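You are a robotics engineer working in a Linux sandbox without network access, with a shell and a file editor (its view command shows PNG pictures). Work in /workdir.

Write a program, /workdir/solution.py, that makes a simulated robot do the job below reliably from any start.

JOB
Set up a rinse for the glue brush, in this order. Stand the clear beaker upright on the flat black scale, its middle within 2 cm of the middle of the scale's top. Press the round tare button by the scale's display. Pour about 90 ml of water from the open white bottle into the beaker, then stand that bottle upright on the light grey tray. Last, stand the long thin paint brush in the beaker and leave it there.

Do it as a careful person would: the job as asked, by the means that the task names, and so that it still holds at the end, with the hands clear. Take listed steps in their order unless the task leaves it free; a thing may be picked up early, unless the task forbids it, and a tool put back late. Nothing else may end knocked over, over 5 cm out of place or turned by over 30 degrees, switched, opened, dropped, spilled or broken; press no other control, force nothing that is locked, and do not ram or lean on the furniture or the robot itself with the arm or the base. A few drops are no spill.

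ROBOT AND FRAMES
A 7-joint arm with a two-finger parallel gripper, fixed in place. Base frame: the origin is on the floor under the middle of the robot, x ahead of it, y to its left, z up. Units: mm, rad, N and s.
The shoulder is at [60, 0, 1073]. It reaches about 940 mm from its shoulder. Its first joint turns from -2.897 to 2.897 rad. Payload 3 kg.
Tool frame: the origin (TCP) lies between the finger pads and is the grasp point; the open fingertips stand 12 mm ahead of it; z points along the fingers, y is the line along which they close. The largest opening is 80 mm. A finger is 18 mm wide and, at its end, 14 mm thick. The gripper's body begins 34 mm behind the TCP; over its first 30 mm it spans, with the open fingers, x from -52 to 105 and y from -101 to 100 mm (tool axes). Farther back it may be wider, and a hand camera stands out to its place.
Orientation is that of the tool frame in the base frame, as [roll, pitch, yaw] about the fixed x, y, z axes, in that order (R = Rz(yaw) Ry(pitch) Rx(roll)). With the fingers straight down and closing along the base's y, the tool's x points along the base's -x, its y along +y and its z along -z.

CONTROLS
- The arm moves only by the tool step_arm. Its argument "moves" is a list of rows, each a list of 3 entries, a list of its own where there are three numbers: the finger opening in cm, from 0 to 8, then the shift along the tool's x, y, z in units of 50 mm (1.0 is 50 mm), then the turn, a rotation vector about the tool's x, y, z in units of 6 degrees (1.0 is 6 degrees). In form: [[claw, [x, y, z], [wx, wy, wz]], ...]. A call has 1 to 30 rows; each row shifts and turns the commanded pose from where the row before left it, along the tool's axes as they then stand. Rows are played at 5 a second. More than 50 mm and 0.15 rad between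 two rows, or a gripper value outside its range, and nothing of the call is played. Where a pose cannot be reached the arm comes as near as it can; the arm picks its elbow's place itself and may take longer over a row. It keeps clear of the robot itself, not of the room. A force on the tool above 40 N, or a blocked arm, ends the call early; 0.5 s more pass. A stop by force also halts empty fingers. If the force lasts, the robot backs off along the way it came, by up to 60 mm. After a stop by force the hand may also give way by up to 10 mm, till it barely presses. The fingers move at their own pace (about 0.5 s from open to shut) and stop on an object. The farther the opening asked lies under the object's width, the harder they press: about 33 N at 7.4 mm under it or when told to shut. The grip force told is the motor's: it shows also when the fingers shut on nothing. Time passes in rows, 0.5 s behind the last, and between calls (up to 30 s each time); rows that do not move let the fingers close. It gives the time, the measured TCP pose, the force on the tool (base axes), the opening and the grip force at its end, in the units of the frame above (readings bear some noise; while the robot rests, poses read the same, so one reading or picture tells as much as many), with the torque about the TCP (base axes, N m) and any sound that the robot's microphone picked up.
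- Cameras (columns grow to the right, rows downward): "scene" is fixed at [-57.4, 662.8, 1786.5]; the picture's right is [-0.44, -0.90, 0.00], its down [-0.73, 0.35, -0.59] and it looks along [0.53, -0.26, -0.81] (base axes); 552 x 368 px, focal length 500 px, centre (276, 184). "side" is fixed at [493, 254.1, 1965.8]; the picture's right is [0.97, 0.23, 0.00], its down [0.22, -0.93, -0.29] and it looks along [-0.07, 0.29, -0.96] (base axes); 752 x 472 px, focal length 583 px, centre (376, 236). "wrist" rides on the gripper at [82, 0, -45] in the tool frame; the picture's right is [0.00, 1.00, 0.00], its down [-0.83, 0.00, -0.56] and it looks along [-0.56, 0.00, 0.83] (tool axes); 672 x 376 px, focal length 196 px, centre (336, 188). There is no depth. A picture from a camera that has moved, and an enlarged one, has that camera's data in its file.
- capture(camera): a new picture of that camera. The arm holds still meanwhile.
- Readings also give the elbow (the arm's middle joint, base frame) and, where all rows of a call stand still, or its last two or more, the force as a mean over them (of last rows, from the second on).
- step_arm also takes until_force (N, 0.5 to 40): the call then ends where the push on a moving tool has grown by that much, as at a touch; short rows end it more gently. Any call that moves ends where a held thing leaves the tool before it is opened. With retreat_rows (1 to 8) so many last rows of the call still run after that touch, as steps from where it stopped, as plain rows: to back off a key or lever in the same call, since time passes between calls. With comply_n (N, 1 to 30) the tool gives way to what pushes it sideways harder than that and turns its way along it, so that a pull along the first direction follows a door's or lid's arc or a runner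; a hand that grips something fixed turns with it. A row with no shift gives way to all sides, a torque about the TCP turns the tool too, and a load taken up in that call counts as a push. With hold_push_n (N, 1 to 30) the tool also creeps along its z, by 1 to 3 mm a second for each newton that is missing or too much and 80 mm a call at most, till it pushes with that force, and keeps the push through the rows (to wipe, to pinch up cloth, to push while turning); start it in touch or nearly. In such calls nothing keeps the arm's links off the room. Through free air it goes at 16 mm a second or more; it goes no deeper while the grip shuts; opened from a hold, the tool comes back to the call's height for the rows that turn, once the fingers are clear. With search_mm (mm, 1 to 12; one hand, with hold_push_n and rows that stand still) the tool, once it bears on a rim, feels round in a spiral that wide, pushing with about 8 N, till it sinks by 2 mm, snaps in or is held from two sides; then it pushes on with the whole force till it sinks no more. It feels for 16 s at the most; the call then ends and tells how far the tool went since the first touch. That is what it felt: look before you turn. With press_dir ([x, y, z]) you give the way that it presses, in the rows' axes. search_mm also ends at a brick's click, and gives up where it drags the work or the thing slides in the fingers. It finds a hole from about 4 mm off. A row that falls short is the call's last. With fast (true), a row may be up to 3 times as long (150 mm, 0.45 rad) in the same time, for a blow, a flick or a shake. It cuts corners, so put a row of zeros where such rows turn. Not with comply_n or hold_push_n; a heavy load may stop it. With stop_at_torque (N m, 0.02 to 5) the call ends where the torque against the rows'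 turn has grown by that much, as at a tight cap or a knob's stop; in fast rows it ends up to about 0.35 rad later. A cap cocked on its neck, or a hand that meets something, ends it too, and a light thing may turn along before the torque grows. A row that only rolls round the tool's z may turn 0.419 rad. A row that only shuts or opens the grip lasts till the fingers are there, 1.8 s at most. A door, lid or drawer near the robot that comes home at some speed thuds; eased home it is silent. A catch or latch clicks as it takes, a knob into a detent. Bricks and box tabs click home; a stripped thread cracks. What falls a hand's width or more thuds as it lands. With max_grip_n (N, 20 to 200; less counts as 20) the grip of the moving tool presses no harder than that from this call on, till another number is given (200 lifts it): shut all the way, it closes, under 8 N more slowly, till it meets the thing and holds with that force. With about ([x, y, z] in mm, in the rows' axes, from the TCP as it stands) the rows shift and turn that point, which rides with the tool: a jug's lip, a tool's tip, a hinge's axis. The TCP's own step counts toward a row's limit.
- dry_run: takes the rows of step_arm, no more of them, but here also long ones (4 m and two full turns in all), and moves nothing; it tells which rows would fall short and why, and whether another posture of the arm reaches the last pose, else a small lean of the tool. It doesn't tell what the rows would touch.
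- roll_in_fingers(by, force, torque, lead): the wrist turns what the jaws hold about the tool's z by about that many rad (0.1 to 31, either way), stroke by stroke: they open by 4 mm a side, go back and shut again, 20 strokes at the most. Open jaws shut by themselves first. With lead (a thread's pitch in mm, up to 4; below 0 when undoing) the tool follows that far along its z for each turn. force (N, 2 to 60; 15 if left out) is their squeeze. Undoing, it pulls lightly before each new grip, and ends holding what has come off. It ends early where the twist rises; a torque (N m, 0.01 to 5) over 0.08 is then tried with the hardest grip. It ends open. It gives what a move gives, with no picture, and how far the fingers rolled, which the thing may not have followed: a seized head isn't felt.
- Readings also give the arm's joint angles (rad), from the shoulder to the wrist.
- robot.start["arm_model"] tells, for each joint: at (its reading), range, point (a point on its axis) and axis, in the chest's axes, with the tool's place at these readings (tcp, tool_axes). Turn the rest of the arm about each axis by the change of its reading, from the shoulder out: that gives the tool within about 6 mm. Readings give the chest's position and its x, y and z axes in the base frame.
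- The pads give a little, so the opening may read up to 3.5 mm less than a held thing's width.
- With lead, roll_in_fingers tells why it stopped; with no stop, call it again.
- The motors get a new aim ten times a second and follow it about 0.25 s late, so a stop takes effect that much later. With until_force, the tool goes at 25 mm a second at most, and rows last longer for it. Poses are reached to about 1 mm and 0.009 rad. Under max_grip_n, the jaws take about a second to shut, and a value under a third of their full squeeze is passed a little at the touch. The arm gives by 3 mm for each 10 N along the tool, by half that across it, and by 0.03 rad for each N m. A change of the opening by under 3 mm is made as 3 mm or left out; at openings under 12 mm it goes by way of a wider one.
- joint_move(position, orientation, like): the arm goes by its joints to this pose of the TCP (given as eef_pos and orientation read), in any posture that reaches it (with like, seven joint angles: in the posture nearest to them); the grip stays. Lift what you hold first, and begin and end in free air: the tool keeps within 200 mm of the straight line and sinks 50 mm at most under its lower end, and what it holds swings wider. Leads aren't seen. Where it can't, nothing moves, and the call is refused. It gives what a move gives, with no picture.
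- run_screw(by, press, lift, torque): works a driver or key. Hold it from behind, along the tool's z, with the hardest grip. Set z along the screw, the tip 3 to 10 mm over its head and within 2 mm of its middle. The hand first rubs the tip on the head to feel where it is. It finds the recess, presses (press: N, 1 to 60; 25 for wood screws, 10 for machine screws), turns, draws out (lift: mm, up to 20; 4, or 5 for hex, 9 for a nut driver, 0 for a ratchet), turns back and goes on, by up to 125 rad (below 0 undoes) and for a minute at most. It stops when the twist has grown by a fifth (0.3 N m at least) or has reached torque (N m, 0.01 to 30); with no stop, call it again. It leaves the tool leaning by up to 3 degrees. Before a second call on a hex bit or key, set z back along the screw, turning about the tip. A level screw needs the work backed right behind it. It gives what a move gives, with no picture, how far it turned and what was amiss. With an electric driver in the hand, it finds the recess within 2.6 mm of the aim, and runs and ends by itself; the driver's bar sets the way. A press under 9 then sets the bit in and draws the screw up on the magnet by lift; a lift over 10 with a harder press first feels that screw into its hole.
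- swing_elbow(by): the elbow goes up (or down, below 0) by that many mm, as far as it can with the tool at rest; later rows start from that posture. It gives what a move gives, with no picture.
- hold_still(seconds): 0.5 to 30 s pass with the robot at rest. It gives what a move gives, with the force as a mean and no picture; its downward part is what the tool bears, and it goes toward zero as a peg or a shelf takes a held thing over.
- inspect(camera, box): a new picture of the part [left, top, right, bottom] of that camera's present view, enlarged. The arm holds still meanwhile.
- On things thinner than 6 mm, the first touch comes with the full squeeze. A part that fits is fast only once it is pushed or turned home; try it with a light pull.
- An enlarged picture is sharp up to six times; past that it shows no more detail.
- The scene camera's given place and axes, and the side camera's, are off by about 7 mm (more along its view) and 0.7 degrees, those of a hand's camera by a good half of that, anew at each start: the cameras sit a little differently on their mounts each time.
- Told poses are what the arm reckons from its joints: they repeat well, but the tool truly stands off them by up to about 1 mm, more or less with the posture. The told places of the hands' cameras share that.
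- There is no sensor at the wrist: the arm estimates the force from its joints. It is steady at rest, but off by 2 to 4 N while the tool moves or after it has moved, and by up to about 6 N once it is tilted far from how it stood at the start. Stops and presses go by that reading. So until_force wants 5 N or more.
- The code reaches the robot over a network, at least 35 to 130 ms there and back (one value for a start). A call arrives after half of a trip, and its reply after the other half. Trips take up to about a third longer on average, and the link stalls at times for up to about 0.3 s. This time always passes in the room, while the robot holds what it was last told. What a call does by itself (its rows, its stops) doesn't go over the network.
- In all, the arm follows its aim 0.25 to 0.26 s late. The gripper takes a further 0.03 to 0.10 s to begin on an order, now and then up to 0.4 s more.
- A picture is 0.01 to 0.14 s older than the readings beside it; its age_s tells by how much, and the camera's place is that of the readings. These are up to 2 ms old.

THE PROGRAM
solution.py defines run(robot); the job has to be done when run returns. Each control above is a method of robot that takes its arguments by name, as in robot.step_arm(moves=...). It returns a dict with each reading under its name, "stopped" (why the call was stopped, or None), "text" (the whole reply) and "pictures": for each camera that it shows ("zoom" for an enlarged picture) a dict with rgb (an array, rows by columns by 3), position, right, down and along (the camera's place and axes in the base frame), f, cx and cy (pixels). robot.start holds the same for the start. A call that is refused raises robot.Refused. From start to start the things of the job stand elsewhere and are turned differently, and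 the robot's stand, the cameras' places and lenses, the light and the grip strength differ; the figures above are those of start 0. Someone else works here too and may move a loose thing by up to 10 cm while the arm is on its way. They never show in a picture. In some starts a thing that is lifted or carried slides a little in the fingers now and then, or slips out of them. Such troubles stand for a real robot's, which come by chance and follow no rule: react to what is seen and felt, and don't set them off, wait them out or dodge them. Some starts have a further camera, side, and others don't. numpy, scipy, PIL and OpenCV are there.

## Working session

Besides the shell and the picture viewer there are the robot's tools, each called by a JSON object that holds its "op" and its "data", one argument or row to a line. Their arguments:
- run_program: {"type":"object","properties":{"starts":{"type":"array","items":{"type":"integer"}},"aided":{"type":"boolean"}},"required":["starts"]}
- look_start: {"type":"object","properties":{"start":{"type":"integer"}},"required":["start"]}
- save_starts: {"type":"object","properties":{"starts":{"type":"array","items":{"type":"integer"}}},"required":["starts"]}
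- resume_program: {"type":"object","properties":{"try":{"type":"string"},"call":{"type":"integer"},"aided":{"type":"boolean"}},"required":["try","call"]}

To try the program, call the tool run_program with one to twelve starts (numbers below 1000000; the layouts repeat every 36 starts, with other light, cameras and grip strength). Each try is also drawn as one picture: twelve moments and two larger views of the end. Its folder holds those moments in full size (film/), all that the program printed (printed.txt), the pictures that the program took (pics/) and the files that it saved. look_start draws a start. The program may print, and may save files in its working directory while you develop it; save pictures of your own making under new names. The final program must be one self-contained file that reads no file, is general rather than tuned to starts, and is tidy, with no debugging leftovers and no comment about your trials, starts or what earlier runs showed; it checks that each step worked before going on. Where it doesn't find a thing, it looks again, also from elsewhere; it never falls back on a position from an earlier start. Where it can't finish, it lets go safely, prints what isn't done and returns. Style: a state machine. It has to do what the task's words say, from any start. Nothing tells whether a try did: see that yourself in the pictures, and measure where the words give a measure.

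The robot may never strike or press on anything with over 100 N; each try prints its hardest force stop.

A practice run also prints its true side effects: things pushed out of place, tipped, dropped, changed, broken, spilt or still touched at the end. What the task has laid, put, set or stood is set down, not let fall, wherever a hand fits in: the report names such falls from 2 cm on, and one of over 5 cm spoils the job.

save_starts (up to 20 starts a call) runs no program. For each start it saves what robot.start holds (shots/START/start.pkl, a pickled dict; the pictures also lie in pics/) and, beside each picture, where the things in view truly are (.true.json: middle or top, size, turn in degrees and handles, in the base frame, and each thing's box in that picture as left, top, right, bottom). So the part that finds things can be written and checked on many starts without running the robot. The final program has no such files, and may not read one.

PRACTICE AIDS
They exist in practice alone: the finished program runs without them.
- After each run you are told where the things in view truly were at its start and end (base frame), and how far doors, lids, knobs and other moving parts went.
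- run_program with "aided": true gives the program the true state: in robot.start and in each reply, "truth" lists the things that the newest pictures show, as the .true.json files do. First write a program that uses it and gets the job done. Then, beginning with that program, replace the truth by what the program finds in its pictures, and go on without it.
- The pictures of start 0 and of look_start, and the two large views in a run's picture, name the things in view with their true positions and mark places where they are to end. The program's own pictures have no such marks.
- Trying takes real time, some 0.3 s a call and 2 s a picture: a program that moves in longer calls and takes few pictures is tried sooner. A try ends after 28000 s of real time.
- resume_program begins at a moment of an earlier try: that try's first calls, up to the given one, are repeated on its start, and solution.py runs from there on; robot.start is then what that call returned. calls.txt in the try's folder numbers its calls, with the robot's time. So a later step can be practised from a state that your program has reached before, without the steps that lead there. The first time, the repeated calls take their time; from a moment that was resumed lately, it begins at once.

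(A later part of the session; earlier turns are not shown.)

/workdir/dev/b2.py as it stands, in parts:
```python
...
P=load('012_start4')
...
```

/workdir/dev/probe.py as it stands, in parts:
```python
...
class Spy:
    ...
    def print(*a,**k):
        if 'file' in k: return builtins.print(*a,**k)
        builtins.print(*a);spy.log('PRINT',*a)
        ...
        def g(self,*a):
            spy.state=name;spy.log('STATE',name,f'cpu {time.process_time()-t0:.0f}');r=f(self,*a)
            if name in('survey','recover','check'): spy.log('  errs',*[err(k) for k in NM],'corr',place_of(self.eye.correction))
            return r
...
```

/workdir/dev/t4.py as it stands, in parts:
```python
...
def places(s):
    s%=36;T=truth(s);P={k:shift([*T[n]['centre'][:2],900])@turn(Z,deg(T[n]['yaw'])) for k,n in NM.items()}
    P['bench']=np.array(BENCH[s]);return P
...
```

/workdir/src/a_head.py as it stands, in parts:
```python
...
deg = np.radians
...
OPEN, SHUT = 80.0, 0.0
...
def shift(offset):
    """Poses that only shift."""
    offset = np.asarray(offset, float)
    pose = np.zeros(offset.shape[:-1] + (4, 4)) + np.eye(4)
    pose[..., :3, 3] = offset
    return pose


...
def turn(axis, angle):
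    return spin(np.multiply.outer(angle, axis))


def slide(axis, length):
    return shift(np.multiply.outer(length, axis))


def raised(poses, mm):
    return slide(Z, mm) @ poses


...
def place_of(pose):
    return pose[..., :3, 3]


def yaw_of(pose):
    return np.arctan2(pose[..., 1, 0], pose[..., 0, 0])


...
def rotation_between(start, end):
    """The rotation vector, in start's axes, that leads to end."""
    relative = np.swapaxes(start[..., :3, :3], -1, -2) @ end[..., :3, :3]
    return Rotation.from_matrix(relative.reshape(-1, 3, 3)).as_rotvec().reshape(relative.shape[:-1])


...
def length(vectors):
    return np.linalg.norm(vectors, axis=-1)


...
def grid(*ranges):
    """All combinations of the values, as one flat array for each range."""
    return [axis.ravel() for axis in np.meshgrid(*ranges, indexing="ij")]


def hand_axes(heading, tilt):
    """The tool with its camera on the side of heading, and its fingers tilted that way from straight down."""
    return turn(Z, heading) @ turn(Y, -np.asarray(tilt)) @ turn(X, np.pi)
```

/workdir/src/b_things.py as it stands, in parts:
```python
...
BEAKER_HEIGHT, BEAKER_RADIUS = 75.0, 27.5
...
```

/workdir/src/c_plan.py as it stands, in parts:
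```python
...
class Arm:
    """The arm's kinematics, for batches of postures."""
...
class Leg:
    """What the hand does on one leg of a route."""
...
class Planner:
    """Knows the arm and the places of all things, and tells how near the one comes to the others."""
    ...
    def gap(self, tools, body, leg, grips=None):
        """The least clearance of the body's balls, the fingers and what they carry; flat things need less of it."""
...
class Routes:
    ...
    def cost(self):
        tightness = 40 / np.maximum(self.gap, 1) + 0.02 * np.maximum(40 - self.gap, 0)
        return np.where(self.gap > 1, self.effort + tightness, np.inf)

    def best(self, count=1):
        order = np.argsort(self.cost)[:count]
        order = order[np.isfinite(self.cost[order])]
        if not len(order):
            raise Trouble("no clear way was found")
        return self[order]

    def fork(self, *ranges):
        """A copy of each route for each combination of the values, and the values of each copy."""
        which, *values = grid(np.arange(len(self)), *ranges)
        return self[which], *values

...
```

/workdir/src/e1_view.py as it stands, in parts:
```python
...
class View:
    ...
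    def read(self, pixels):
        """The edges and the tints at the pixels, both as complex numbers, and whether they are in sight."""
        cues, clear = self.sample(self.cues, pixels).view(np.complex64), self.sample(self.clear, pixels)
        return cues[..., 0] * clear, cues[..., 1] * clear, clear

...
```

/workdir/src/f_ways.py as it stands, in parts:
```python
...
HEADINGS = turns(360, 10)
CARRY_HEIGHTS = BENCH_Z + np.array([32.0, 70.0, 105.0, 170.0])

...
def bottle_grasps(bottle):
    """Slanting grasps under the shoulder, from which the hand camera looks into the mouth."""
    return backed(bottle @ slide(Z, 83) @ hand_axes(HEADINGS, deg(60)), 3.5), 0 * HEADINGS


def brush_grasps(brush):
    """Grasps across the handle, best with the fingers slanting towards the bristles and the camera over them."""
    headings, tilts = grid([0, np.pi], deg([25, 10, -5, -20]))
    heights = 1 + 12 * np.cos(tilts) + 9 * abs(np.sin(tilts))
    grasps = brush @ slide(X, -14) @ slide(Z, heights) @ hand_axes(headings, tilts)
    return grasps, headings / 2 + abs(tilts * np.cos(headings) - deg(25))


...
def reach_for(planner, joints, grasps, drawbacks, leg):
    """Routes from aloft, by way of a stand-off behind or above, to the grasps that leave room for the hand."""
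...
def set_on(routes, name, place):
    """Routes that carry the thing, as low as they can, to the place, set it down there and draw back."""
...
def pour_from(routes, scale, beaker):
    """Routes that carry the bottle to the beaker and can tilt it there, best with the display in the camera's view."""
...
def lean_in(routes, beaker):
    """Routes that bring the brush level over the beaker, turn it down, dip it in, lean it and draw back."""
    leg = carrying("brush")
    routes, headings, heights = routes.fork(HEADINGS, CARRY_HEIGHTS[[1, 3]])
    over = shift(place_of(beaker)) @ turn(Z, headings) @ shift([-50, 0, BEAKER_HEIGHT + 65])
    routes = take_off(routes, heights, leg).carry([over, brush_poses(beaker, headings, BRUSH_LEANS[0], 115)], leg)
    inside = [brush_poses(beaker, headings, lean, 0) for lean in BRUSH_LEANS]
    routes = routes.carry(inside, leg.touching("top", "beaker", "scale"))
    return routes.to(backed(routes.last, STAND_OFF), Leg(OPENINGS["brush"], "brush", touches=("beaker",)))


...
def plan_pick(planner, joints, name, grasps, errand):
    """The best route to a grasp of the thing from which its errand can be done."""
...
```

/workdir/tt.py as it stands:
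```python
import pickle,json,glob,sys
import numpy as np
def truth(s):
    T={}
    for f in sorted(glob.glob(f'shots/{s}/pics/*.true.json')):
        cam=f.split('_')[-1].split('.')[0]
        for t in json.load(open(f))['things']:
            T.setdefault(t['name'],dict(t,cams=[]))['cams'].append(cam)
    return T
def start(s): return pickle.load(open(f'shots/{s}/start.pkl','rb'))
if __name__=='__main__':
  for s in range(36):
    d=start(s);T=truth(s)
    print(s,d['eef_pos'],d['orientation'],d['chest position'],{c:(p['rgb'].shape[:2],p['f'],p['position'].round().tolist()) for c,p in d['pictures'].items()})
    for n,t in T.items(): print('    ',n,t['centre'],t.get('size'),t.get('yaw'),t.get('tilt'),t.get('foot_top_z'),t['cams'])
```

```bash
cd /workdir; cat src/g_job.py dev/probe.py dev/mk.sh
```

```text
# ------------------------------------------------------------------- the job

TOPS = {"bench": 0.0, "scale": SCALE_TOP, "tray": TRAY_FLOOR}
RESTS_ON = {"bench": ["bench"], "scale": ["bench"], "tray": ["bench"],
            "bottle": ["bench", "tray"], "brush": ["bench"], "beaker": ["bench", "scale"]}

# Looks over the bench: bearing from the middle of things, heading from inward and tilt, all in degrees.
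SURVEY_ROUNDS = [[(-22, 0, 15), (0, 80, 38), (22, -20, -8)], [(10, -80, 30), (0, 0, 10), (-15, 70, 5)],
                 [(35, 0, 20), (-35, -40, 20), (0, 130, 25)], [(60, 0, 15), (-60, 0, 15), (15, 40, 20)]]


class Moved(Trouble):
    """A thing isn't where it was."""

    def __init__(self, name):
        super().__init__(f"the {name} isn't where it was")
        self.name = name


class Job:
    """The state machine. Each state is a method that checks its own work and returns the next state."""

    def __init__(self, robot):
        self.hand = Hand(robot)
        self.eye = Eye(robot, self.hand)
        self.places = {}
        self.planner = Planner(Arm(robot.start), self.places)
        self.held = None
        self.grip = np.eye(4)       # the held thing's pose in the tool's frame
        self.grip_error = np.eye(4)  # from how it shows to the hand camera, to how it is
        self.taken_from = None
        self.tared = self.poured = self.brush_in = False
        self.doubted = None

    def run(self):
        state, setbacks = self.survey, Counter()
        while state:
            try:
                state = state()
            except Trouble as trouble:
                print(f"{state.__name__}: {trouble}")
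                setbacks[state] += 1
                self.doubted = getattr(trouble, "name", None) or self.held
                state = self.recover if setbacks[state] <= 5 and state != self.give_up else self.give_up
                if setbacks[self.give_up]:
                    state = None

    # ---- states

    def survey(self):
        """Looks over the bench, calibrates the hand camera on the way, and finds all things."""
        scene = self.eye.views["scene"].pose
        centre = place_of(scene) + scene[:3, 2] * (BENCH_Z - scene[2, 3]) / scene[2, 2]
        centre = self.on_bench(self.bearing(centre), 600)
        told = []
        for number, looks in enumerate(SURVEY_ROUNDS):
            for aside, heading, tilt in looks:
                told += self.look_down(self.on_bench(self.bearing(centre) + deg(aside), 570), deg(heading), deg(tilt))
            self.eye.correction = calibrate(told, centre)
            views = [view.corrected(self.eye.correction) for view in told]
            self.places.clear()
            for name in SHAPES if number else ["bench", "scale"]:
                self.locate(name, views, centre, 500)
            if len(self.places) == len(SHAPES):
                return self.next_step()
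            if self.places:
                centre = self.on_bench(np.mean([self.bearing(place_of(pose)) for pose in self.places.values()]), 600)
        raise Trouble("not found: " + ", ".join(name for name in SHAPES if name not in self.places))

    def take_beaker(self):
        self.take("beaker", beaker_grasps, lambda routes: stand_on(routes, "beaker", self.top_of("scale"), "scale"))
        return self.place_beaker

    def place_beaker(self):
        self.stand("scale")
        return self.next_step()

    def tare(self):
        scale = self.places["scale"]
        route = reach_for(self.planner, self.hand.joints, *tare_presses(scale), Leg(SHUT, "scale")).best()
        self.go_near(route, "scale", SHUT)
        press = self.places["scale"] @ inv(scale) @ route.last[0]
        self.hand.move(raised(press, 10), mm=20)
        self.hand.feel(raised(press, -7), 7)
        self.hand.move(raised(press, 30), route.poses[0, 1])
        grams = self.eye.grams(self.places["scale"])
        if grams is None:
            self.look_down(place_of(self.places["scale"]), 0, deg(15))
            grams = self.eye.grams(self.places["scale"])
        if grams is None or grams > 0.5:
            raise Trouble(f"the display shows {grams} after the tare")
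        self.tared = True
        return self.next_step()

    def take_bottle(self):
        def errand(routes):
            if not self.poured:
                routes = pour_from(routes, self.places["scale"], self.places["beaker"])
                routes = routes[np.argsort(routes.cost)[:8]]
            return stand_on(routes, "bottle", self.top_of("tray"), "tray")

        self.take("bottle", bottle_grasps, errand)
        return self.next_step()

    def pour(self):
        """Tilts the bottle little by little, and ever less as the display nears the amount."""
        route = pour_from(self.here(), self.places["scale"], self.places["beaker"]).best()
        self.hand.move(*route.poses[0, 1:], mm=18, rad=0.1)
        heading = yaw_of(route.last[0] @ self.grip)
        try:
            self.tip(heading, 25)
            self.watch("scale", "beaker")
            self.tip(heading, 50)
            tilt, grams, dry = 60.0, 0.0, 0
            while grams < WANTED_GRAMS - 2:
                dry += tilt >= np.degrees(POUR_TILTS[-1])
                if dry > 5:
                    break
                tilt += 2.5 if grams < 1 else np.clip((WANTED_GRAMS - grams) / 32, 0.3, 2)
                tilt = min(tilt, np.degrees(POUR_TILTS[-1]))
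                self.tip(heading, tilt)
                if grams < WANTED_GRAMS - 8:
                    self.hand.wait(0.5)
                    self.watch()
                grams = self.weigh(heading, tilt)
        finally:
            if self.holds():
                self.tip(heading, 50)
        self.hand.wait(1.0)
        grams = self.weigh(heading, 50)
        self.tip(heading, 0)
        if grams < WANTED_GRAMS - 5 and dry <= 5:
            raise Trouble(f"there are only {grams} g in the beaker")
        print(f"poured {grams} g")
        self.poured = True
        return self.place_bottle

    def place_bottle(self):
        self.stand("tray")
        return self.next_step()

    def take_brush(self):
        self.take("brush", brush_grasps, lambda routes: lean_in(routes, self.places["beaker"]))
        return self.place_brush

    def place_brush(self):
        route = lean_in(self.here(), self.places["beaker"]).best()
        self.hand.move(*route.poses[0, 1:3], mm=18, rad=0.1)
        self.watch("beaker")
        heading = yaw_of(route.poses[0, 2] @ route.grips[0])
        self.carry(brush_poses(self.places["beaker"], heading, BRUSH_LEANS[0], 50), mm=15)
        self.watch()
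        for lean in BRUSH_LEANS:
            goal = brush_poses(self.places["beaker"], heading, lean, 0) @ inv(self.grip)
            if self.hand.feel(goal, 7, mm=3):
                break
        self.let_go(80)
        self.brush_in = True
        del self.places["brush"]
        return self.check

    def check(self):
        """Looks at the finished work from above."""
        views = self.look_round(self.places["beaker"])
        for name in ("scale", "tray", "bottle", "beaker"):
            self.locate(name, views)
        if not leans_in(views, self.places["beaker"]):
            self.brush_in = False
            raise Trouble("the brush isn't in the beaker")
        if self.stands_on("beaker", "scale") and self.stands_on("bottle", "tray"):
            print("all done")
            return None
        return self.next_step()

    def recover(self):
        """Gets clear, and looks again where things are."""
        lost = self.held and not self.holds()
        if lost:
            self.places[self.held], self.held = shift(place_of(self.hand.pose) * [1, 1, 0] + BENCH_Z * Z), None
        if len(self.places) < len(SHAPES) - 1:
            return self.survey
        if not self.held:
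            self.hand.grip(OPEN if lost else self.hand.opening)
        about = self.places.get(self.doubted, self.places["scale"])
        views = self.look_round(about)
        for name in RESTS_ON:
            if name not in (self.held, "bench") and not (name == "brush" and self.brush_in):
                wide = name not in self.places or (lost and name == self.doubted)
                if not self.locate(name, views, *((place_of(about), 400) if wide else ())) and wide:
                    raise Trouble(f"the {name} can't be found")
        return self.next_step()

    def give_up(self):
        """Puts back what the hand holds, gets clear and tells what is left."""
        left = {"the beaker on the scale": self.stands_on("beaker", "scale"), "the tare": self.tared,
                "the water": self.poured, "the bottle on the tray": self.stands_on("bottle", "tray"),
                "the brush in the beaker": self.brush_in}
        print("not done: " + ", ".join(step for step, done in left.items() if not done))
        if self.held and self.holds():
            self.carry(raised(self.taken_from, 170))
            self.hand.feel(raised(self.taken_from, -15) @ inv(self.grip), 7, mm=3)
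            self.let_go(STAND_OFF)
        self.rise()

    def next_step(self):
        """The state that carries on from how things stand."""
        if self.held:
            return {"beaker": self.place_beaker, "brush": self.place_brush,
                    "bottle": self.place_bottle if self.poured else self.pour}[self.held]
        if not self.stands_on("beaker", "scale"):
            return self.take_beaker
        if not self.tared:
            return self.tare
        if not (self.poured and self.stands_on("bottle", "tray")):
            return self.take_bottle
        return self.check if self.brush_in else self.take_brush

    # ---- knowing where things are

    def bearing(self, point):
        return np.arctan2(*(point - self.planner.arm.shoulder)[1::-1])

    def on_bench(self, bearing, distance):
        return np.r_[self.planner.arm.shoulder[:2] + distance * as_pairs(np.exp(1j * bearing)), BENCH_Z]

    def top_of(self, support):
        return place_of(self.places[support]) + TOPS[support] * Z

    def stands_on(self, name, support):
        if name == self.held or name not in self.places or support not in self.places:
            return False
        offset = place_of(self.places[name]) - self.top_of(support)
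        return abs(offset[2]) < 2 and length(offset) < (15 if support == "scale" else 30)

    def best_match(self, name, views, centre, reach):
        """Where the thing matches best within reach of the centre, on any support that it can be on."""
        found = [(None, 0.0)]
        for support in RESTS_ON[name]:
            others = {other: pose for other, pose in self.places.items()
                      if other not in (name, self.held) and RESTS_ON[other] == ["bench"] or
                      other == "bottle" and name == "beaker" and self.held != "bottle"}
            if support == "bench":
                middle, span = np.r_[centre[:2], BENCH_Z], reach
            elif support in self.places and length(self.top_of(support) - centre) < reach + 100:
                middle, span = self.top_of(support), 100 if support == "scale" else 40
                others = {other: pose for other, pose in others.items() if other != support}
            else:
                continue

            def free(poses):
                balls = moved_balls(poses, np.array([(0, 0, 0, 1.0)]))
                distance = length((place_of(poses) - self.planner.arm.shoulder)[:, :2])
                return (gap_to_solids(balls, others) > 0) & (distance > 230) & (distance < 950)

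            found.append(search(name, views, middle, span, free))
        return max(found, key=lambda match: match[1])

    def locate(self, name, views, centre=None, reach=140):
        """Finds the thing in the views, by default near where it was; tells whether it did."""
        pose, score = self.best_match(name, views, place_of(self.places[name]) if centre is None else centre, reach)
        if score < SHAPES[name].needed:
            return False
        self.places[name] = pose
        return True

    def watch(self, *names):
        """Takes a look: follows the held thing's slide in the fingers, and makes sure of the named things."""
        view = self.eye.look()
        for name in names:
            pose, score = fit(name, self.places[name], [view], on_level(name))
            rival = self.best_match(name, [view], place_of(pose), 130)
            if score < SHAPES[name].needed or rival[1] > score + 0.05:
                raise Moved(name)
            if differ(name, pose, self.places[name], 4):
                self.places[name] = pose

    def look_down(self, point, heading, tilt):
        """A view, as it is told, from high over the point; none if the arm can't get there."""
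        self.rise()
        goal = aloft(self.planner, shift(point) @ hand_axes(self.bearing(point) + np.pi + heading, tilt))
        try:
            route = self.planner.from_anywhere(goal[None], self.hand.joints)[0].best()
            self.hand.swing_to(goal, route.first[0], OPEN)
        except Trouble:
            return []
        return [self.eye.snap()]

    def look_round(self, place):
        """Views of the place from several sides."""
        if not self.held:
            told = sum((self.look_down(place_of(place), deg(heading), deg(tilt))
                        for heading, tilt in ((70, 15), (0, 5), (-70, 15))), [])
            return [view.corrected(self.eye.correction) for view in told]
        views = []
        start = self.hand.aim
        for lift, aside in ((40, 0), (70, 45), (70, -45)):
            self.hand.move(raised(start, lift) @ slide(Y, aside))
            views.append(self.eye.look())
        self.hand.move(raised(start, 40))
        return views

    # ---- handling things

    def holds(self):
        return self.hand.width > WIDTHS[self.held] / 2

    def here(self):
        return self.planner.from_here(self.hand.joints, self.hand.aim, self.grip)

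    def rise(self):
        if self.hand.aim[2, 3] < TRAVEL_Z - 10:
            leg = Leg(self.hand.opening).touching(*SOLIDS, "top")
            routes, upward = self.here().fork([0.0, 1.0])
            routes = routes.to(raised(backed(routes.last, 60 * (1 - upward)), 60 * upward), leg)
            routes = routes.to(aloft(self.planner, routes.last), leg)
            self.hand.move(*routes.poses[np.argmin(routes.effort - routes.gap / 20), 1:])

    def go_near(self, route, name, opening):
        """Goes to the route's stand-off, with an eye on the thing."""
        self.rise()
        self.hand.swing_to(route.poses[0, 0], route.first[0], opening)
        self.hand.move(route.poses[0, 1])
        self.watch(name)

    def take(self, name, grasps, errand):
        self.rise()
        route = plan_pick(self.planner, self.hand.joints, name, grasps, errand)
        self.grip = inv(route.poses[0, 2]) @ self.places[name]
        self.go_near(route, name, OPENINGS[name])
        for share in (0.45, 0.0):
            short = share * (place_of(route.poses[0, 1]) - place_of(route.poses[0, 2]))
            if self.hand.feel(shift(short) @ self.places[name] @ inv(self.grip), 12, mm=5):
                raise Trouble(f"the hand met something on its way to the {name}")
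            self.watch(name)
        self.grip = inv(self.hand.aim) @ self.places[name]
        self.grip[1, 3] = 0
        self.hand.grip(SHUT)
        if abs(self.hand.width - WIDTHS[name]) > 4.5:
            self.hand.grip(OPENINGS[name])
            raise Moved(name)
        self.held, self.taken_from = name, self.places[name]
        if name == "bottle":
            self.grip = facing_away(self.grip)
        self.watch()
        self.hand.move(raised(self.hand.aim, 12), mm=6)
        self.watch()

    def carry(self, *places, **pace):
        self.hand.move(*[place @ inv(self.grip) for place in places], **pace)

    def stand(self, support):
        """Stands the held thing on the middle of the support."""
        name = self.held
        route = stand_on(self.here(), name, self.top_of(support), support).best()
        self.hand.move(*route.poses[0, 1:3], mm=18, rad=0.1)
        self.watch(*[support][:name == "beaker"])
        facing = turn(Z, yaw_of(route.poses[0, 3] @ self.grip))
        self.carry(raised(shift(self.top_of(support)) @ facing, 14), mm=12)
        self.watch(*[support][:name == "beaker"])
        standing = shift(self.top_of(support)) @ facing
        self.carry(raised(standing, 10), mm=12)
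        if not self.hand.feel(raised(standing, -12) @ inv(self.grip), 6) or not self.holds():
            raise Trouble(f"the {name} didn't meet the {support}")
        self.places[name] = standing
        self.let_go(STAND_OFF)
        if not self.locate(name, [self.eye.look()], reach=40):
            raise Moved(name)

    def let_go(self, draw):
        self.hand.grip(OPENINGS[self.held])
        self.held = None
        self.hand.move(backed(self.hand.aim, draw), mm=20)

    def tip(self, heading, tilt):
        """Brings the bottle to this tilt, in degrees, with its lip over the beaker."""
        now, goal = np.arccos(np.clip((self.hand.aim @ self.grip)[2, 2], -1, 1)), deg(tilt)
        passed = [angle for angle in POUR_TILTS if min(now, goal) + 0.05 < angle < max(now, goal) - 0.05]
        tilts = sorted(passed, reverse=bool(goal < now)) + [goal]
        self.carry(*[pour_poses(self.places["beaker"], heading, angle) for angle in tilts], mm=20, rad=0.08)

    def weigh(self, heading, tilt):
        """The grams in the beaker; where the display is hidden, the bottle is tipped back for a look."""
        for angle in [tilt] + [angle for angle in (65, 50, 25, 0) if angle < tilt]:
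            if angle != tilt:
                self.tip(heading, angle)
            grams = self.eye.grams(self.places["scale"])
            if grams is not None:
                return grams
        raise Moved("scale")


def run(robot):
    Job(robot).run()


# ---- development probes
import pickle, time, traceback
NM={'beaker':'beaker','scale':'bench scale','bottle':'rinse water bottle','tray':'parts tray','brush':'small paint brush'}
np.set_printoptions(precision=1, suppress=True, linewidth=200)
class Spy:
    def __init__(s,robot): s.r=robot;s.start=robot.start;s.Refused=robot.Refused;s.T={};s.pics=[];s.f=open('log.txt','w');s.t=0;s.n=0;s.job=None;s.see(robot.start)
    def log(s,*a): print(f'[{s.n} {s.t:.0f}s]',*a,file=s.f,flush=True)
    def see(s,r):
        for t in r.get('truth') or []:
            for k,n in NM.items():
                if t['name']==n:
                    o=s.T.get(k)
                    if o and s.job and k!=s.job.held and length(np.subtract(o['centre'],t['centre']))>3 and s.last.get(k)!='held': s.log('TRUTH MOVED',k,o['centre'],o['yaw'],'->',t['centre'],t['yaw'],'tilt',t['tilt'])
                    s.T[k]=t;s.last[k]='held' if s.job and s.job.held==k else ''
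    last={}
    def __getattr__(s,name):
        def call(**k):
            r=getattr(s.r,name)(**k);s.n+=1;s.t=r.get('t',s.t);s.see(r)
            if r.get('stopped'): s.log('STOP',name,r['stopped'][:110],r['eef_pos'],r['contact_force'],r['gripper_width'])
            for l in r['text'].splitlines():
                if l.startswith('heard'): s.log(l)
            for c,p in (r.get('pictures') or {}).items():
                j=s.job;s.pics.append(dict(n=s.n,cam=k.get('camera'),kind=c,pic=dict(p,rgb=cv2.imencode('.png',p['rgb'])[1]) if c!='zoom' else dict(p,rgb=cv2.imencode('.jpg',p['rgb'])[1]),tool=j.hand.pose,width=j.hand.width,T=dict(s.T),state=s.state,held=j.held,grip=j.grip.copy(),gerr=j.grip_error.copy(),places=dict(j.places),corr=j.eye.correction))
            return r
        return call
def run(robot):
    global fit,print
    spy=Spy(robot);spy.state='';job=Job(spy);spy.job=job;t0=time.process_time()
    import builtins
    def print(*a,**k):
        if 'file' in k: return builtins.print(*a,**k)
        builtins.print(*a);spy.log('PRINT',*a)
    def err(k):
        if k not in spy.T or k not in job.places: return ''
        t=spy.T[k];d=(np.degrees(yaw_of(job.places[k]))-t['yaw']+90)%180-90
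        return f"{k} {place_of(job.places[k])[:2]-t['centre'][:2]}"+('' if k in('beaker','bottle') else f' {d:.1f}')
    def wrap(name):
        f=getattr(Job,name)
        def g(self,*a):
            spy.state=name;spy.log('STATE',name,f'cpu {time.process_time()-t0:.0f}');r=f(self,*a)
            if name in('survey','recover','check'): spy.log('  errs',*[err(k) for k in NM],'corr',place_of(self.eye.correction))
            return r
        g.__name__=name;setattr(Job,name,g)
    for n in 'survey take_beaker place_beaker tare take_bottle pour place_bottle take_brush place_brush check recover give_up'.split(): wrap(n)
    W=Job.watch;F=fit;fits=[]
    def fit(name,*a):
        r=F(name,*a);fits.append((name,r[1]));return r
    def watch(self,*names):
        fits.clear();g0=self.grip
        try: return W(self,*names)
        finally:
            o=[]
            if self.held:
                c={'beaker':37.5,'bottle':74,'brush':5}[self.held];p=self.hand.pose@self.grip;t=spy.T.get(self.held);ax=p[:3,0 if self.held=='brush' else 2]
                tl=np.degrees(np.arccos(np.clip(ax[2],-1,1)));tl=abs(tl-90) if self.held=='brush' else tl
                o.append("held"+(' SLID' if self.grip is not g0 else '')+(f" err {apply(p,[[0,0,c]])[0]-t['centre']} tilt {tl:.1f}/{t['tilt']}" if t else ''))
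            for k in names:
                sc=[round(float(x),2) for n,x in fits if n==k];o.append(f"{k} {sc[:1]} {sorted(set(sc[1:]))[::-1][:3]} {err(k)}")
            if names or self.grip is not g0 or spy.state!='pour': spy.log('  watch',*o)
    Job.watch=watch
    G=Eye.grams
    def grams(self,sc):
        r=G(self,sc);spy.log('  grams',r,self.cameras[0],f"{np.degrees(np.arccos(np.clip((job.hand.pose@job.grip)[2,2],-1,1))):.1f}" if job.held else '');return r
    Eye.grams=grams
    L=Job.locate
    def locate(self,name,*a,**k):
        fits.clear();r=L(self,name,*a,**k);spy.log('  locate',name,r,sorted({round(float(x),2) for n,x in fits})[::-1][:4]);return r
    Job.locate=locate
    try: job.run()
    except Exception: spy.log(traceback.format_exc());raise
    finally: spy.log('END',f'cpu {time.process_time()-t0:.0f}',fits[-1:]);pickle.dump(spy.pics,open('out.pkl','wb'))
cd /workdir; cat src/[a-g]*.py > solution.py; [ "$1" = final ] || cat dev/probe.py >> solution.py; python -c "import ast;ast.parse(open('solution.py').read())"; wc -l solution.py
```

View /workdir/start0/pics/000_scene.png

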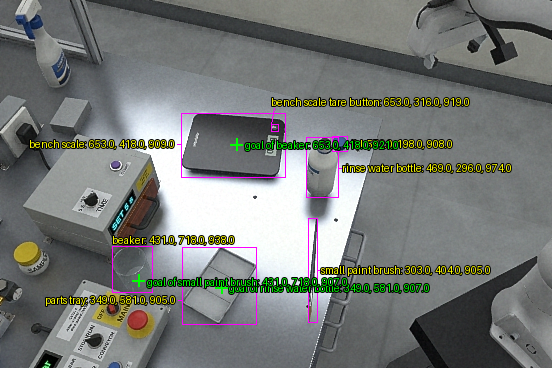

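```bash
cd /workdir; cat dev/p0.txt dev/p1.txt | sort -n; cat dev/sh2.py dev/show.py; ls runs | tail -30; python - <<'E'
import sys;sys.path.insert(0,'.')
from tt import truth
import json
print(json.dumps(truth(21),indent=0)[:1800])
E
```

```text
0 bea c8.1 g10 z70 4s | bot c7.1 g17 z32 z2 32 disp 78 6s | bru c5.0 g33 z70 5s
1 bea c2.9 g36 z32 4s | bot c6.2 g11 z32 z2 32 disp 12 7s | bru c11.9 g10 z170 3s
2 bea c1.9 g38 z32 5s | bot c7.4 g13 z32 z2 70 disp 47 6s | bru c4.5 g33 z70 5s
3 bea c4.8 g21 z70 5s | bot c5.1 g14 z32 z2 32 disp 7 7s | bru c11.8 g10 z170 4s
4 bea c1.8 g38 z32 7s | bot c4.5 g17 z32 z2 32 disp 58 6s | bru c8.1 g33 z170 3s
5 bea c5.6 g12 z32 6s | bot c4.5 g17 z32 z2 32 disp 51 9s | bru c11.5 g11 z170 5s
6 bea c6.6 g18 z105 6s | bot c7.8 g15 z32 z2 105 disp 10 7s | bru c5.0 g33 z70 5s
7 bea c1.8 g38 z32 9s | bot c4.2 g17 z32 z2 32 disp 15 9s | bru c14.6 g6 z170 3s
8 bea c2.8 g31 z32 6s | bot c7.3 g17 z32 z2 32 disp 76 11s | bru c11.5 g11 z170 7s
9 bea c2.1 g38 z32 8s | bot c10.7 g15 z32 z2 105 disp 73 16s | bru c15.7 g8 z170 3s
10 bea c1.8 g38 z32 7s | bot c4.5 g17 z32 z2 32 disp 1 7s | bru c10.6 g14 z170 3s
11 bea c1.9 g38 z32 9s | bot c4.8 g17 z32 z2 32 disp 53 11s | bru c13.2 g12 z170 4s
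12 bea c1.9 g38 z32 8s | bot c7.5 g8 z32 z2 32 disp 34 7s | bru c12.1 g10 z170 3s
13 bea c5.5 g18 z70 7s | bot c8.1 g7 z32 z2 32 disp 2 8s | bru c10.6 g13 z170 5s
14 bea c6.9 g17 z70 6s | bot c17.0 g4 z32 z2 70 disp 111 11s | bru c13.2 g10 z170 4s
15 bea c1.9 g38 z32 7s | bot c4.2 g17 z32 z2 32 disp 19 8s | bru c9.9 g33 z170 4s
16 bea c2.0 g38 z32 6s | bot c7.3 g8 z32 z2 32 disp 14 9s | bru c4.1 g33 z70 6s
17 bea c5.3 g21 z70 5s | bot c5.4 g17 z32 z2 32 disp 65 7s | bru c12.1 g10 z170 4s
18 bea c3.3 g19 z32 9s | bot c4.6 g17 z32 z2 32 disp 53 10s | bru c5.7 g18 z70 6s
19 bea c4.2 g28 z70 6s | bot c5.2 g17 z32 z2 32 disp 58 8s | bru c4.7 g29 z70 6s
20 bea c2.2 g38 z32 9s | bot c8.1 g8 z32 z2 32 disp 63 8s | bru c10.2 g33 z170 5s
21 bea c1.9 g38 z32 7s | bot c4.9 g17 z32 z2 32 disp 55 7s | brush FAIL there is no room for the hand at the brush
22 bea c2.3 g38 z32 7s | bot c8.0 g14 z32 z2 105 disp 34 8s | bru c11.9 g10 z170 5s
23 bea c3.3 g21 z32 9s | bot c8.2 g17 z32 z2 105 disp 50 7s | bru c4.6 g33 z70 4s
24 bea c2.2 g38 z32 6s | bot c4.7 g17 z32 z2 32 disp 59 10s | bru c11.0 g27 z170 6s
25 bea c1.8 g38 z32 11s | bot c5.3 g15 z32 z2 32 disp 11 8s | bru c5.8 g24 z70 5s
26 bea c1.6 g38 z32 7s | bot c7.8 g16 z32 z2 105 disp 50 9s | bru c4.3 g33 z70 4s
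27 bea c9.0 g22 z170 4s | bot c9.1 g11 z32 z2 105 disp 48 5s | bru c18.8 g4 z170 3s
28 bea c10.9 g7 z105 3s | bot c4.5 g17 z32 z2 32 disp 54 7s | bru c6.5 g15 z70 4s
29 bea c2.5 g37 z32 5s | bot c8.8 g12 z32 z2 105 disp 16 9s | bru c7.2 g11 z70 7s
30 bea c4.8 g14 z32 5s | bot c10.0 g12 z32 z2 32 disp 132 6s | bru c5.8 g20 z70 8s
31 bea c1.8 g38 z32 11s | bot c4.6 g17 z32 z2 32 disp 54 11s | bru c10.5 g21 z170 6s
32 bea c3.4 g20 z32 8s | bot c32.4 g2 z32 z2 70 disp 93 6s | bru c10.4 g10 z70 11s
33 bea c4.8 g22 z70 7s | bot c4.8 g17 z32 z2 32 disp 46 9s | bru c5.4 g33 z70 4s
34 bea c2.3 g38 z32 8s | bot c5.1 g17 z32 z2 32 disp 62 11s | bru c10.7 g12 z170 3s
35 bea c3.9 g15 z32 5s | bot c4.6 g17 z32 z2 32 disp 27 7s | bru c5.2 g23 z70 4s
"""sh2.py run:n ..."""
exec(open('dev/show.py').read().split("if __name__")[0])
ims=[]
for a in sys.argv[1:]:
    r,n=a.split(':');P=load(r);p=min(P,key=lambda q:abs(q['n']-int(n)));v=view(p)
    th=[(k,T,(0,255,0)) for k,T in p['places'].items() if k not in(p['held'],'bench')] if p['kind']=='wrist' else []
    if p['held'] and p['kind']=='wrist': th.append((p['held'],p['tool']@p['grip'],(255,0,0)))
    im=draw(v,th,672/v.rgb.shape[1]);cv2.putText(im,f"{r}:{p['n']}",(5,20),0,.6,(255,255,0),2);ims.append(im)
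sheet(ims,min(2,len(ims)))
"""show.py run n1 n2 ...: wrist pictures with the believed outlines drawn"""
import sys,pickle
exec(''.join(open('src/'+f).read() for f in ['a_head.py','b_things.py','c_plan.py','e1_view.py','e2_match.py','e3_display.py','f_ways.py']))
np.set_printoptions(precision=2,suppress=True,linewidth=200)
NM={'beaker':'beaker','scale':'bench scale','bottle':'rinse water bottle','tray':'parts tray','brush':'small paint brush'}
def load(run):
    import glob
    return pickle.load(open(f'runs/{run}/out.pkl','rb'))
def view(p,corr=True):
    pic=dict(p['pic'],rgb=cv2.imdecode(p['pic']['rgb'],1))
    v=View.of(pic,hand_screens(p['tool'],p['width']) if p['kind']=='wrist' else ())
    return v.corrected(p['corr']) if corr and p['cam']=='wrist' else v
def draw(v,things,k=1.5):
    im=cv2.resize(v.rgb,None,fx=k,fy=k,interpolation=cv2.INTER_CUBIC)
    for name,pose,col in things:
        o=SHAPES[name].outline(place_of(np.linalg.inv(pose)@v.pose))
        for q in v.pixels(apply(pose,o[:,:3])): cv2.circle(im,(int(q.real*k),int(q.imag*k)),1,col,-1)
    return im
def sheet(ims,cols=2,fn='dev/out.png'):
    h,w=ims[0].shape[:2];ims=[cv2.resize(i,(w,h)) for i in ims]
    while len(ims)%cols: ims.append(ims[0]*0)
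    Image=__import__('PIL.Image').Image
    Image.fromarray(np.vstack([np.hstack(ims[i:i+cols]) for i in range(0,len(ims),cols)])).save(fn)
if __name__=='__main__':
    P=load(sys.argv[1]);ims=[]
    for n in map(int,sys.argv[2:]):
        p=[q for q in P if q['n']==n][0];v=view(p)
        th=[(k,T,(0,255,0)) for k,T in p['places'].items() if k not in(p['held'],'bench')]
        if p['held']: th.append((p['held'],p['tool']@p['grip'],(255,0,0)))
        im=draw(v,th,1.0 if len(sys.argv)>4 else 1.3);cv2.putText(im,str(n),(5,20),0,.7,(255,255,0),2);ims.append(im)
    sheet(ims,min(2,len(ims)))
006_start0
007_start0
007_start100
007_start103
007_start13
007_start25
007_start8
008_start5
009_start5
010_start0
010_start13
010_start17
010_start18
010_start25
010_start28
010_start33
010_start9
011_start4
012_start4
013_start4
014_start1
014_start2
014_start3
014_start6
015_start1
015_start10
015_start11
015_start2
015_start4
015_start7
{
"beaker": {
"name": "beaker",
"centre": [
404.0,
284.0,
938.0
],
"size": [
60.0,
58.0,
75.0
],
"yaw": -28.0,
"tilt": 0,
"foot_top_z": [
900.0,
975.0
],
"box": [
271,
291,
307,
340
],
"cams": [
"scene",
"side",
"wrist"
]
},
"bench scale": {
"name": "bench scale",
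"centre": [
508.0,
436.0,
909.0
],
"size": [
170.0,
220.0,
18.0
],
"yaw": -55.0,
"tilt": 0,
"foot_top_z": [
900.0,
918.0
],
"box": [
315,
241,
446,
330
],
"cams": [
"scene",
"side",
"wrist"
]
},
"bench scale tare button": {
"name": "bench scale tare button",
"centre": [
469.0,
341.0,
919.0
],
"handles": [
[
469.0,
341.0,
921.0
]
],
"moves": "slides",
"axis": [
0.0,
0.0,
-1.0
],
"now": -0.0,
"shut_open": [
0.0,
2.0
],
"box": [
331,
308,
341,
318
],
"cams": [
"scene",
"side",
"wrist"
]
},
"rinse water bottle": {
"name": "rinse water bottle",
"centre": [
284.0,
369.0,
974.0
],
"size": [
60.0,
60.0,
148.0
],
"yaw": -121.0,
"tilt": 0,
"foot_top_z": [
900.0,
1048.0
],
"box": [
239,
210,
273,
272
],
"cams": [
"scene",
"side",
"wrist"
]
},
"parts tray": {
"name": "parts tray",
"centre": [
209.0,
547.0,
905.0
],
"size": [
135.0,
85.0,
11.0
],
"yaw": -97.0,
"tilt": 0,
"foot_top_z": [
900.0,
911.0
],
"box": [
238,
154,
305,
211
],
"cams": [
"scene",
"side",
"wrist"
]
},
"small paint brush": {
"name": "small paint brush",
"centre": [
124.0,
477.0,
905.0
],
"size": [
225.0,
9.0,
10.0
],
"yaw": -45.0,
"tilt": 0,
"foot_top_z": [
900.0,
910.0
],
"box": [
213,
151,
232,
229
],
"cams": [
"scene",
"side",
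"wrist"
]
}
}
```

```bash
cd /workdir; ls runs/013_start4; cat runs/013_start4/printed.txt | tail -20; python - <<'E'
import re
p='src/f_ways.py';s=open(p).read()
s=s.replace('''    headings, tilts = grid([0, np.pi], deg([25, 10, -5, -20]))
    heights = 1 + 12 * np.cos(tilts) + 9 * abs(np.sin(tilts))
    grasps = brush @ slide(X, -14) @ slide(Z, heights) @ hand_axes(headings, tilts)
    return grasps, headings / 2 + abs(tilts * np.cos(headings) - deg(25))
''','''    back, headings, tilts = grid([14.0, 38.0, 62.0], [0, np.pi], deg([38, 25, 5, -20]))
    heights = 1 + 12 * np.cos(tilts) + 9 * abs(np.sin(tilts))
    grasps = brush @ slide(X, -back) @ slide(Z, heights) @ hand_axes(headings, tilts)
    return grasps, back / 30 + headings / 2 + 2 * abs(tilts * np.cos(headings) - deg(25))
''')
s=s.replace('''    routes, headings, heights = routes.fork(HEADINGS, CARRY_HEIGHTS[[1, 3]])
    over = shift(place_of(beaker)) @ turn(Z, headings) @ shift([-50, 0, BEAKER_HEIGHT + 65])
''','''    routes, headings, heights = routes.fork(HEADINGS, CARRY_HEIGHTS[[1, 3]])
    over = shift(place_of(beaker)) @ turn(Z, headings) @ shift([-50, 0, BEAKER_HEIGHT + 65])
    over = raised(over, np.maximum(heights - over[:, 2, 3], 0))
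''')
s=s.replace("[32.0, 70.0, 105.0, 170.0]","[32.0, 70.0, 105.0, 180.0]")
open(p,'w').write(s)
E
cat > dev/t11.py <<'E'
exec(open('dev/t4.py').read().split("if __name__")[0])
for s in map(int,sys.argv[1:]):
    st=start(s);P=places(s);pl=Planner(Arm(st),P);q=np.array(st['joint angles'])
    P['beaker']=raised(P['scale'],18);P['bottle']=raised(P['tray'],7);t=time.time()
    try:
        r=plan_pick(pl,q,'brush',brush_grasps,lambda r:lean_in(r,P['beaker']));W=r.places[0];g=inv(r.grips[0])
        print(s,f"c{r.cost[0]:.1f} g{r.gap[0]:.0f} z{W[4,2,3]-900:.0f} x{g[0,3]:.0f} slant {np.degrees(np.arcsin(g[0,2])):.0f} cam {np.sign(g[0,0])} turn {np.degrees(length(rotation_between(W[4],W[5]))):.0f} {time.time()-t:.0f}s",flush=True)
    except Trouble as e: print(s,e)
E
(python dev/t11.py $(seq 0 17) > dev/p0.txt &  python dev/t11.py $(seq 18 35) > dev/p1.txt; wait); cat dev/p0.txt dev/p1.txt
```

```text
calls.txt
film
film.png
log.txt
out.pkl
pics
printed.txt
solution.py
place_beaker: the arm stopped short (stopped in row 6: the held thing left the tool; the commanded pose is now the measured one)
take_beaker: the beaker isn't where it was
take_beaker: the beaker isn't where it was
take_beaker: the beaker isn't where it was
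take_beaker: the beaker isn't where it was
take_beaker: the beaker isn't where it was
take_beaker: the beaker isn't where it was
not done: the beaker on the scale, the tare, the water, the bottle on the tray, the brush in the beaker
0 c4.9 g33 z70 x-14 slant 25 cam 1.0 turn 17 6s
1 c10.1 g25 z180 x-14 slant 25 cam 1.0 turn 30 6s
2 c4.9 g33 z70 x-14 slant 25 cam 1.0 turn 8 7s
3 c9.8 g25 z180 x-14 slant 25 cam 1.0 turn 24 3s
4 c9.2 g35 z180 x-14 slant 25 cam 1.0 turn 60 4s
5 c10.9 g25 z180 x-14 slant 25 cam 1.0 turn 89 4s
6 c5.3 g33 z70 x-14 slant 25 cam 1.0 turn 15 6s
7 c10.7 g24 z180 x-38 slant 25 cam 1.0 turn 115 5s
8 c10.0 g25 z180 x-14 slant 25 cam 1.0 turn 5 7s
9 c15.5 g16 z180 x-38 slant -25 cam -1.0 turn 10 12s
10 c9.9 g25 z180 x-14 slant 25 cam 1.0 turn 19 5s
11 c11.4 g25 z180 x-14 slant 25 cam 1.0 turn 161 6s
12 c10.1 g25 z180 x-14 slant 25 cam 1.0 turn 12 5s
13 c9.7 g25 z180 x-14 slant 25 cam 1.0 turn 105 5s
14 c10.6 g25 z180 x-14 slant 25 cam 1.0 turn 161 4s
15 c10.6 g35 z180 x-14 slant 25 cam 1.0 turn 134 4s
16 c4.6 g33 z70 x-14 slant 25 cam 1.0 turn 75 5s
17 c11.2 g18 z180 x-14 slant 5 cam 1.0 turn 48 5s
18 c6.2 g18 z70 x-14 slant 25 cam 1.0 turn 136 5s
19 c4.9 g29 z70 x-14 slant 25 cam 1.0 turn 70 5s
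20 c10.0 g25 z180 x-14 slant 25 cam 1.0 turn 1 5s
21 c11.3 g33 z180 x-62 slant 25 cam 1.0 turn 35 5s
22 c9.5 g25 z180 x-14 slant 25 cam 1.0 turn 27 4s
23 c5.3 g33 z70 x-14 slant 25 cam 1.0 turn 28 6s
24 c11.8 g23 z180 x-14 slant 20 cam -1.0 turn 17 4s
25 c6.6 g16 z70 x-14 slant 25 cam 1.0 turn 10 6s
26 c4.7 g33 z70 x-14 slant 25 cam 1.0 turn 54 5s
27 c15.5 g16 z180 x-38 slant -25 cam -1.0 turn 1 4s
28 c7.7 g15 z70 x-14 slant 25 cam 1.0 turn 94 6s
29 c6.8 g28 z70 x-62 slant 25 cam 1.0 turn 91 7s
30 c7.3 g18 z70 x-14 slant 5 cam 1.0 turn 25 5s
31 c10.7 g21 z180 x-14 slant 25 cam 1.0 turn 20 3s
32 c11.7 g16 z70 x-38 slant -25 cam -1.0 turn 76 22s
33 c4.8 g33 z70 x-14 slant 25 cam 1.0 turn 23 3s
34 c10.5 g26 z180 x-14 slant 25 cam 1.0 turn 77 5s
35 c5.6 g23 z70 x-14 slant 25 cam 1.0 turn 7 6s
```

```bash
cd /workdir; cat > dev/t12.py <<'E'
exec(open('dev/t4.py').read().split("if __name__")[0])
for s in map(int,sys.argv[1:]):
    st=start(s);P=places(s);pl=Planner(Arm(st),P);q=np.array(st['joint angles'])
    P['beaker']=raised(P['scale'],18);tray=raised(P['tray'],7)
    B=inv(P['bench']);print(s,{k:(place_of(B@v)[:2].round(),round(np.degrees(yaw_of(B@v)))) for k,v in P.items()},'robot',place_of(B)[:2])
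    leg=Leg(OPEN,'bottle',touches=('top',))
    r=reach_for(pl,q,*bottle_grasps(P['bottle']),leg).best(120)
    print(' reach',len(r),r.gap[:24].round(),r.cost[:24].round(1),np.degrees(yaw_of(B@r.places[:24,-1])).round())
    r=pour_from(r[:24],P['scale'],P['beaker']);r=r[np.argsort(r.cost)[:8]]
    print(' pour',r.gap.round(),r.cost.round(1),np.degrees(yaw_of(B@r.places[:,-1])).round())
    r=set_on(r,'bottle',tray);r=r[np.argsort(r.cost)[:8]]
    print(' tray',r.gap.round(),r.cost.round(1),np.degrees(yaw_of(B@r.places[:,-1])).round())
E
python dev/t12.py 32 14 13 30 12 20 16; ls shots | head -50 | tr '\n' ' '; ls shots/32 shots/32/pics
```

```text
32 {'beaker': (array([523.,  63.]), -12), 'scale': (array([523.,  63.]), -12), 'bottle': (array([ 469., -235.]), -79), 'tray': (array([ -57., -112.]), 69), 'brush': (array([ 116., -118.]), -89), 'bench': (array([0., 0.]), 0)} robot [ 195.2 -697.8]
 reach 120 [60. 64. 64. 64. 64. 61. 61. 61. 61. 58. 64. 59. 64. 59. 64. 61. 61. 60. 59. 64. 47. 64. 64. 58.] [1.3 1.4 1.4 1.4 1.4 1.4 1.4 1.5 1.5 1.5 1.5 1.5 1.5 1.5 1.5 1.5 1.5 1.5 1.5 1.5 1.5 1.6 1.6 1.6] [141. -29. -39. -19.  -9. -49. -49. 131. -49. 121.   1. -59.  -9. -59.  -9. 131. 131. 141. -59. -19. 171. -29.   1. 121.]
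 pour [2. 2. 2. 2. 2. 2. 2. 2.] [30.1 30.1 30.1 30.2 30.2 30.2 30.2 30.2] [-15. -15. -15. -15. -15. -15. -15. -15.]
 tray [2. 2. 2. 2. 2. 2. 2. 2.] [32.2 32.2 32.2 32.2 32.3 32.3 32.3 32.3] [29. 29. 29. 49.  9. 29. 49.  9.]
14 {'beaker': (array([530.,  77.]), 26), 'scale': (array([530.,  77.]), 26), 'bottle': (array([ 394., -166.]), 131), 'tray': (array([ 149., -138.]), -21), 'brush': (array([ -36., -236.]), -176), 'bench': (array([0., 0.]), 0)} robot [ 295.2 -697.8]
 reach 120 [64. 64. 64. 63. 64. 62. 64. 64. 63. 64. 64. 64. 64. 64. 62. 64. 64. 64. 63. 64. 64. 64. 64. 64.] [1.2 1.2 1.3 1.4 1.4 1.4 1.4 1.4 1.4 1.4 1.4 1.5 1.5 1.5 1.5 1.5 1.5 1.5 1.5 1.5 1.5 1.5 1.6 1.6] [ 161.  141.  131. -169.  141. -179.  121.  151. -169. -159.  151.  131.  141. -159. -179.  141. -159.  151.  171.  161.  121.  151.  141.  131.]
 pour [17. 17. 17. 17. 17. 17. 17. 17.] [4.2 4.3 4.3 4.3 4.3 4.3 4.4 4.5] [155. 155. 155. 155. 155. 155. 155. 155.]
 tray [16. 16. 16. 16. 16. 16. 16. 16.] [7.6 7.6 7.6 7.6 7.6 7.7 7.7 7.7] [-141. -161. -121.  179. -141. -161. -141. -161.]
13 {'beaker': (array([538., -31.]), 43), 'scale': (array([538., -31.]), 43), 'bottle': (array([ 123., -133.]), 18), 'tray': (array([  -7., -111.]), 140), 'brush': (array([-160., -214.]), -100), 'bench': (array([-0., -0.]), 0)} robot [ 195.2 -747.8]
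 reach 120 [64. 64. 64. 64. 64. 64. 64. 64. 64. 64. 64. 64. 64. 64. 64. 64. 64. 64. 64. 64. 64. 64. 64. 64.] [1.2 1.3 1.3 1.3 1.3 1.4 1.4 1.4 1.4 1.4 1.5 1.5 1.5 1.5 1.5 1.6 1.6 1.6 1.6 1.6 1.6 1.7 1.7 1.7] [-172. -162.  168. -152.  158. -142. -172.  148. -152. -152. -162.  158. -172. -142.  138.  158.  178.  128.  128.  148.  168.  138.  138.  158.]
 pour [10. 10. 10. 10. 10. 10. 10. 10.] [5.8 5.9 5.9 5.9 5.9 6.  6.  6.1] [135. 135. 135. 135. 135. 135. 135. 135.]
 tray [7. 7. 7. 7. 7. 7. 7. 7.] [8.  8.  8.1 8.1 8.1 8.1 8.1 8.1] [-180. -160.  160. -180.  160. -160. -180. -180.]
30 {'beaker': (array([508.,  62.]), 47), 'scale': (array([508.,  62.]), 47), 'bottle': (array([ 432., -141.]), 174), 'tray': (array([ -93., -172.]), 9), 'brush': (array([  45., -277.]), 0), 'bench': (array([0., 0.]), 0)} robot [ 245.2 -697.8]
 reach 120 [64. 64. 64. 63. 64. 64. 64. 64. 60. 64. 64. 62. 64. 64. 63. 62. 64. 63. 60. 64. 64. 64. 64. 64.] [1.3 1.3 1.3 1.4 1.4 1.4 1.5 1.5 1.5 1.5 1.6 1.6 1.6 1.7 1.7 1.7 1.7 1.7 1.7 1.7 1.7 1.7 1.7 1.7] [ 144.  134.  134.  174.  124. -176.  114. -176. -166.  114.  104.  164. -176.  134.  174.  164.  124.  154. -166.  114.  144.  134.  104.   94.]
 pour [17. 17. 17. 17. 17. 17. 17. 17.] [4.1 4.1 4.1 4.2 4.2 4.2 4.2 4.2] [145. 155. 145. 155. 155. 155. 145. 155.]
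 tray [10. 10. 10. 10. 10. 10. 10. 10.] [6.  6.  6.  6.  6.  6.1 6.1 6.1] [-151. -171. -131. -151. -171.  169. -131.  169.]
12 {'beaker': (array([442.,   7.]), 21), 'scale': (array([442.,   7.]), 21), 'bottle': (array([ 276., -205.]), 134), 'tray': (array([ 140., -126.]), -173), 'brush': (array([  71., -229.]), -3), 'bench': (array([-0., -0.]), 0)} robot [ 195.2 -747.8]
 reach 120 [64. 64. 64. 64. 64. 64. 64. 64. 64. 64. 64. 64. 64. 64. 64. 64. 64. 64. 64. 64. 64. 64. 64. 64.] [1.3 1.3 1.3 1.4 1.4 1.4 1.4 1.4 1.5 1.5 1.5 1.5 1.5 1.5 1.5 1.5 1.6 1.6 1.6 1.6 1.7 1.7 1.7 1.7] [-166.  154. -156.  144. -166.  144.  144. -176.  134.  164.  134. -146. -156. -146. -166. -176.  124.  144.  174.  164.  144.  154.  134.  124.]
 pour [17. 17. 17. 17. 17. 17. 17. 17.] [4.1 4.1 4.2 4.2 4.2 4.2 4.3 4.3] [145. 145. 155. 155. 155. 155. 145. 145.]
 tray [ 8.  8.  8. 17.  8. 17.  8. 17.] [7.3 7.3 7.3 7.3 7.3 7.3 7.3 7.3] [-173.  167. -173. -173.  167. -153. -153. -173.]
20 {'beaker': (array([457.,  56.]), -22), 'scale': (array([457.,  56.]), -22), 'bottle': (array([ 426., -167.]), -117), 'tray': (array([144., -60.]), -60), 'brush': (array([  47., -232.]), 164), 'bench': (array([0., 0.]), 0)} robot [ 195.2 -697.8]
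 reach 120 [64. 64. 64. 64. 64. 64. 60. 61. 64. 64. 64. 62. 64. 63. 63. 62. 64. 64. 64. 63. 63. 60. 64. 62.] [1.3 1.4 1.4 1.4 1.4 1.4 1.5 1.5 1.5 1.5 1.5 1.6 1.6 1.6 1.6 1.7 1.7 1.7 1.7 1.7 1.8 1.8 1.8 1.8] [ 133.  133.  123.  123.  133.  123.  153.  143.  113.  113.  113.  173.  103. -177. -177.  173.  103. -167.   93. -177. -177.  163.  103.  173.]
 pour [17. 17. 17. 17. 17. 17. 17. 17.] [6.9 7.  7.1 7.1 7.2 7.3 7.4 7.4] [145. 145. 145. 145. 145. 145. 145. 145.]
 tray [16. 16. 16. 16. 16. 16. 16. 16.] [10.2 10.3 10.3 10.4 10.4 10.4 10.4 10.4] [-160.  180. -160. -160.  180.  160. -160.  180.]
16 {'beaker': (array([458.,  40.]), 41), 'scale': (array([458.,  40.]), 41), 'bottle': (array([ 250., -208.]), 58), 'tray': (array([ -70., -148.]), -16), 'brush': (array([  92., -166.]), -120), 'bench': (array([0., 0.]), 0)} robot [ 245.2 -697.8]
 reach 120 [64. 64. 64. 64. 64. 64. 64. 64. 64. 64. 64. 64. 64. 64. 64. 64. 64. 64. 64. 64. 64. 64. 64. 64.] [1.2 1.2 1.2 1.2 1.3 1.3 1.3 1.3 1.3 1.3 1.3 1.3 1.4 1.4 1.4 1.4 1.4 1.5 1.5 1.5 1.5 1.6 1.6 1.6] [ 178.  168.  168. -162.  158.  158.  158.  178.  168. -152. -142. -152.  148.  148.  148. -142. -132. -142.  148. -132. -152.  148. -162.  158.]
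 pour [17. 17. 17. 17. 17. 17. 17. 17.] [3.9 4.  4.  4.  4.  4.  4.  4. ] [145. 145. 155. 155. 145. 145. 135. 145.]
 tray [17. 17. 17. 17. 17. 17. 17. 17.] [4.3 4.3 4.3 4.3 4.5 5.8 5.8 5.9] [-156. -176. -136.  164.  144. -156. -176. -136.]
0 1 10 11 12 13 14 15 16 17 18 19 2 20 21 22 23 24 25 26 27 28 29 3 30 31 32 33 34 35 4 5 6 7 8 9 shots/32:
pics
start.pkl

shots/32/pics:
000_scene.json
000_scene.png
000_scene.true.json
000_side.json
000_side.png
000_side.true.json
000_wrist.json
000_wrist.png
000_wrist.true.json
```

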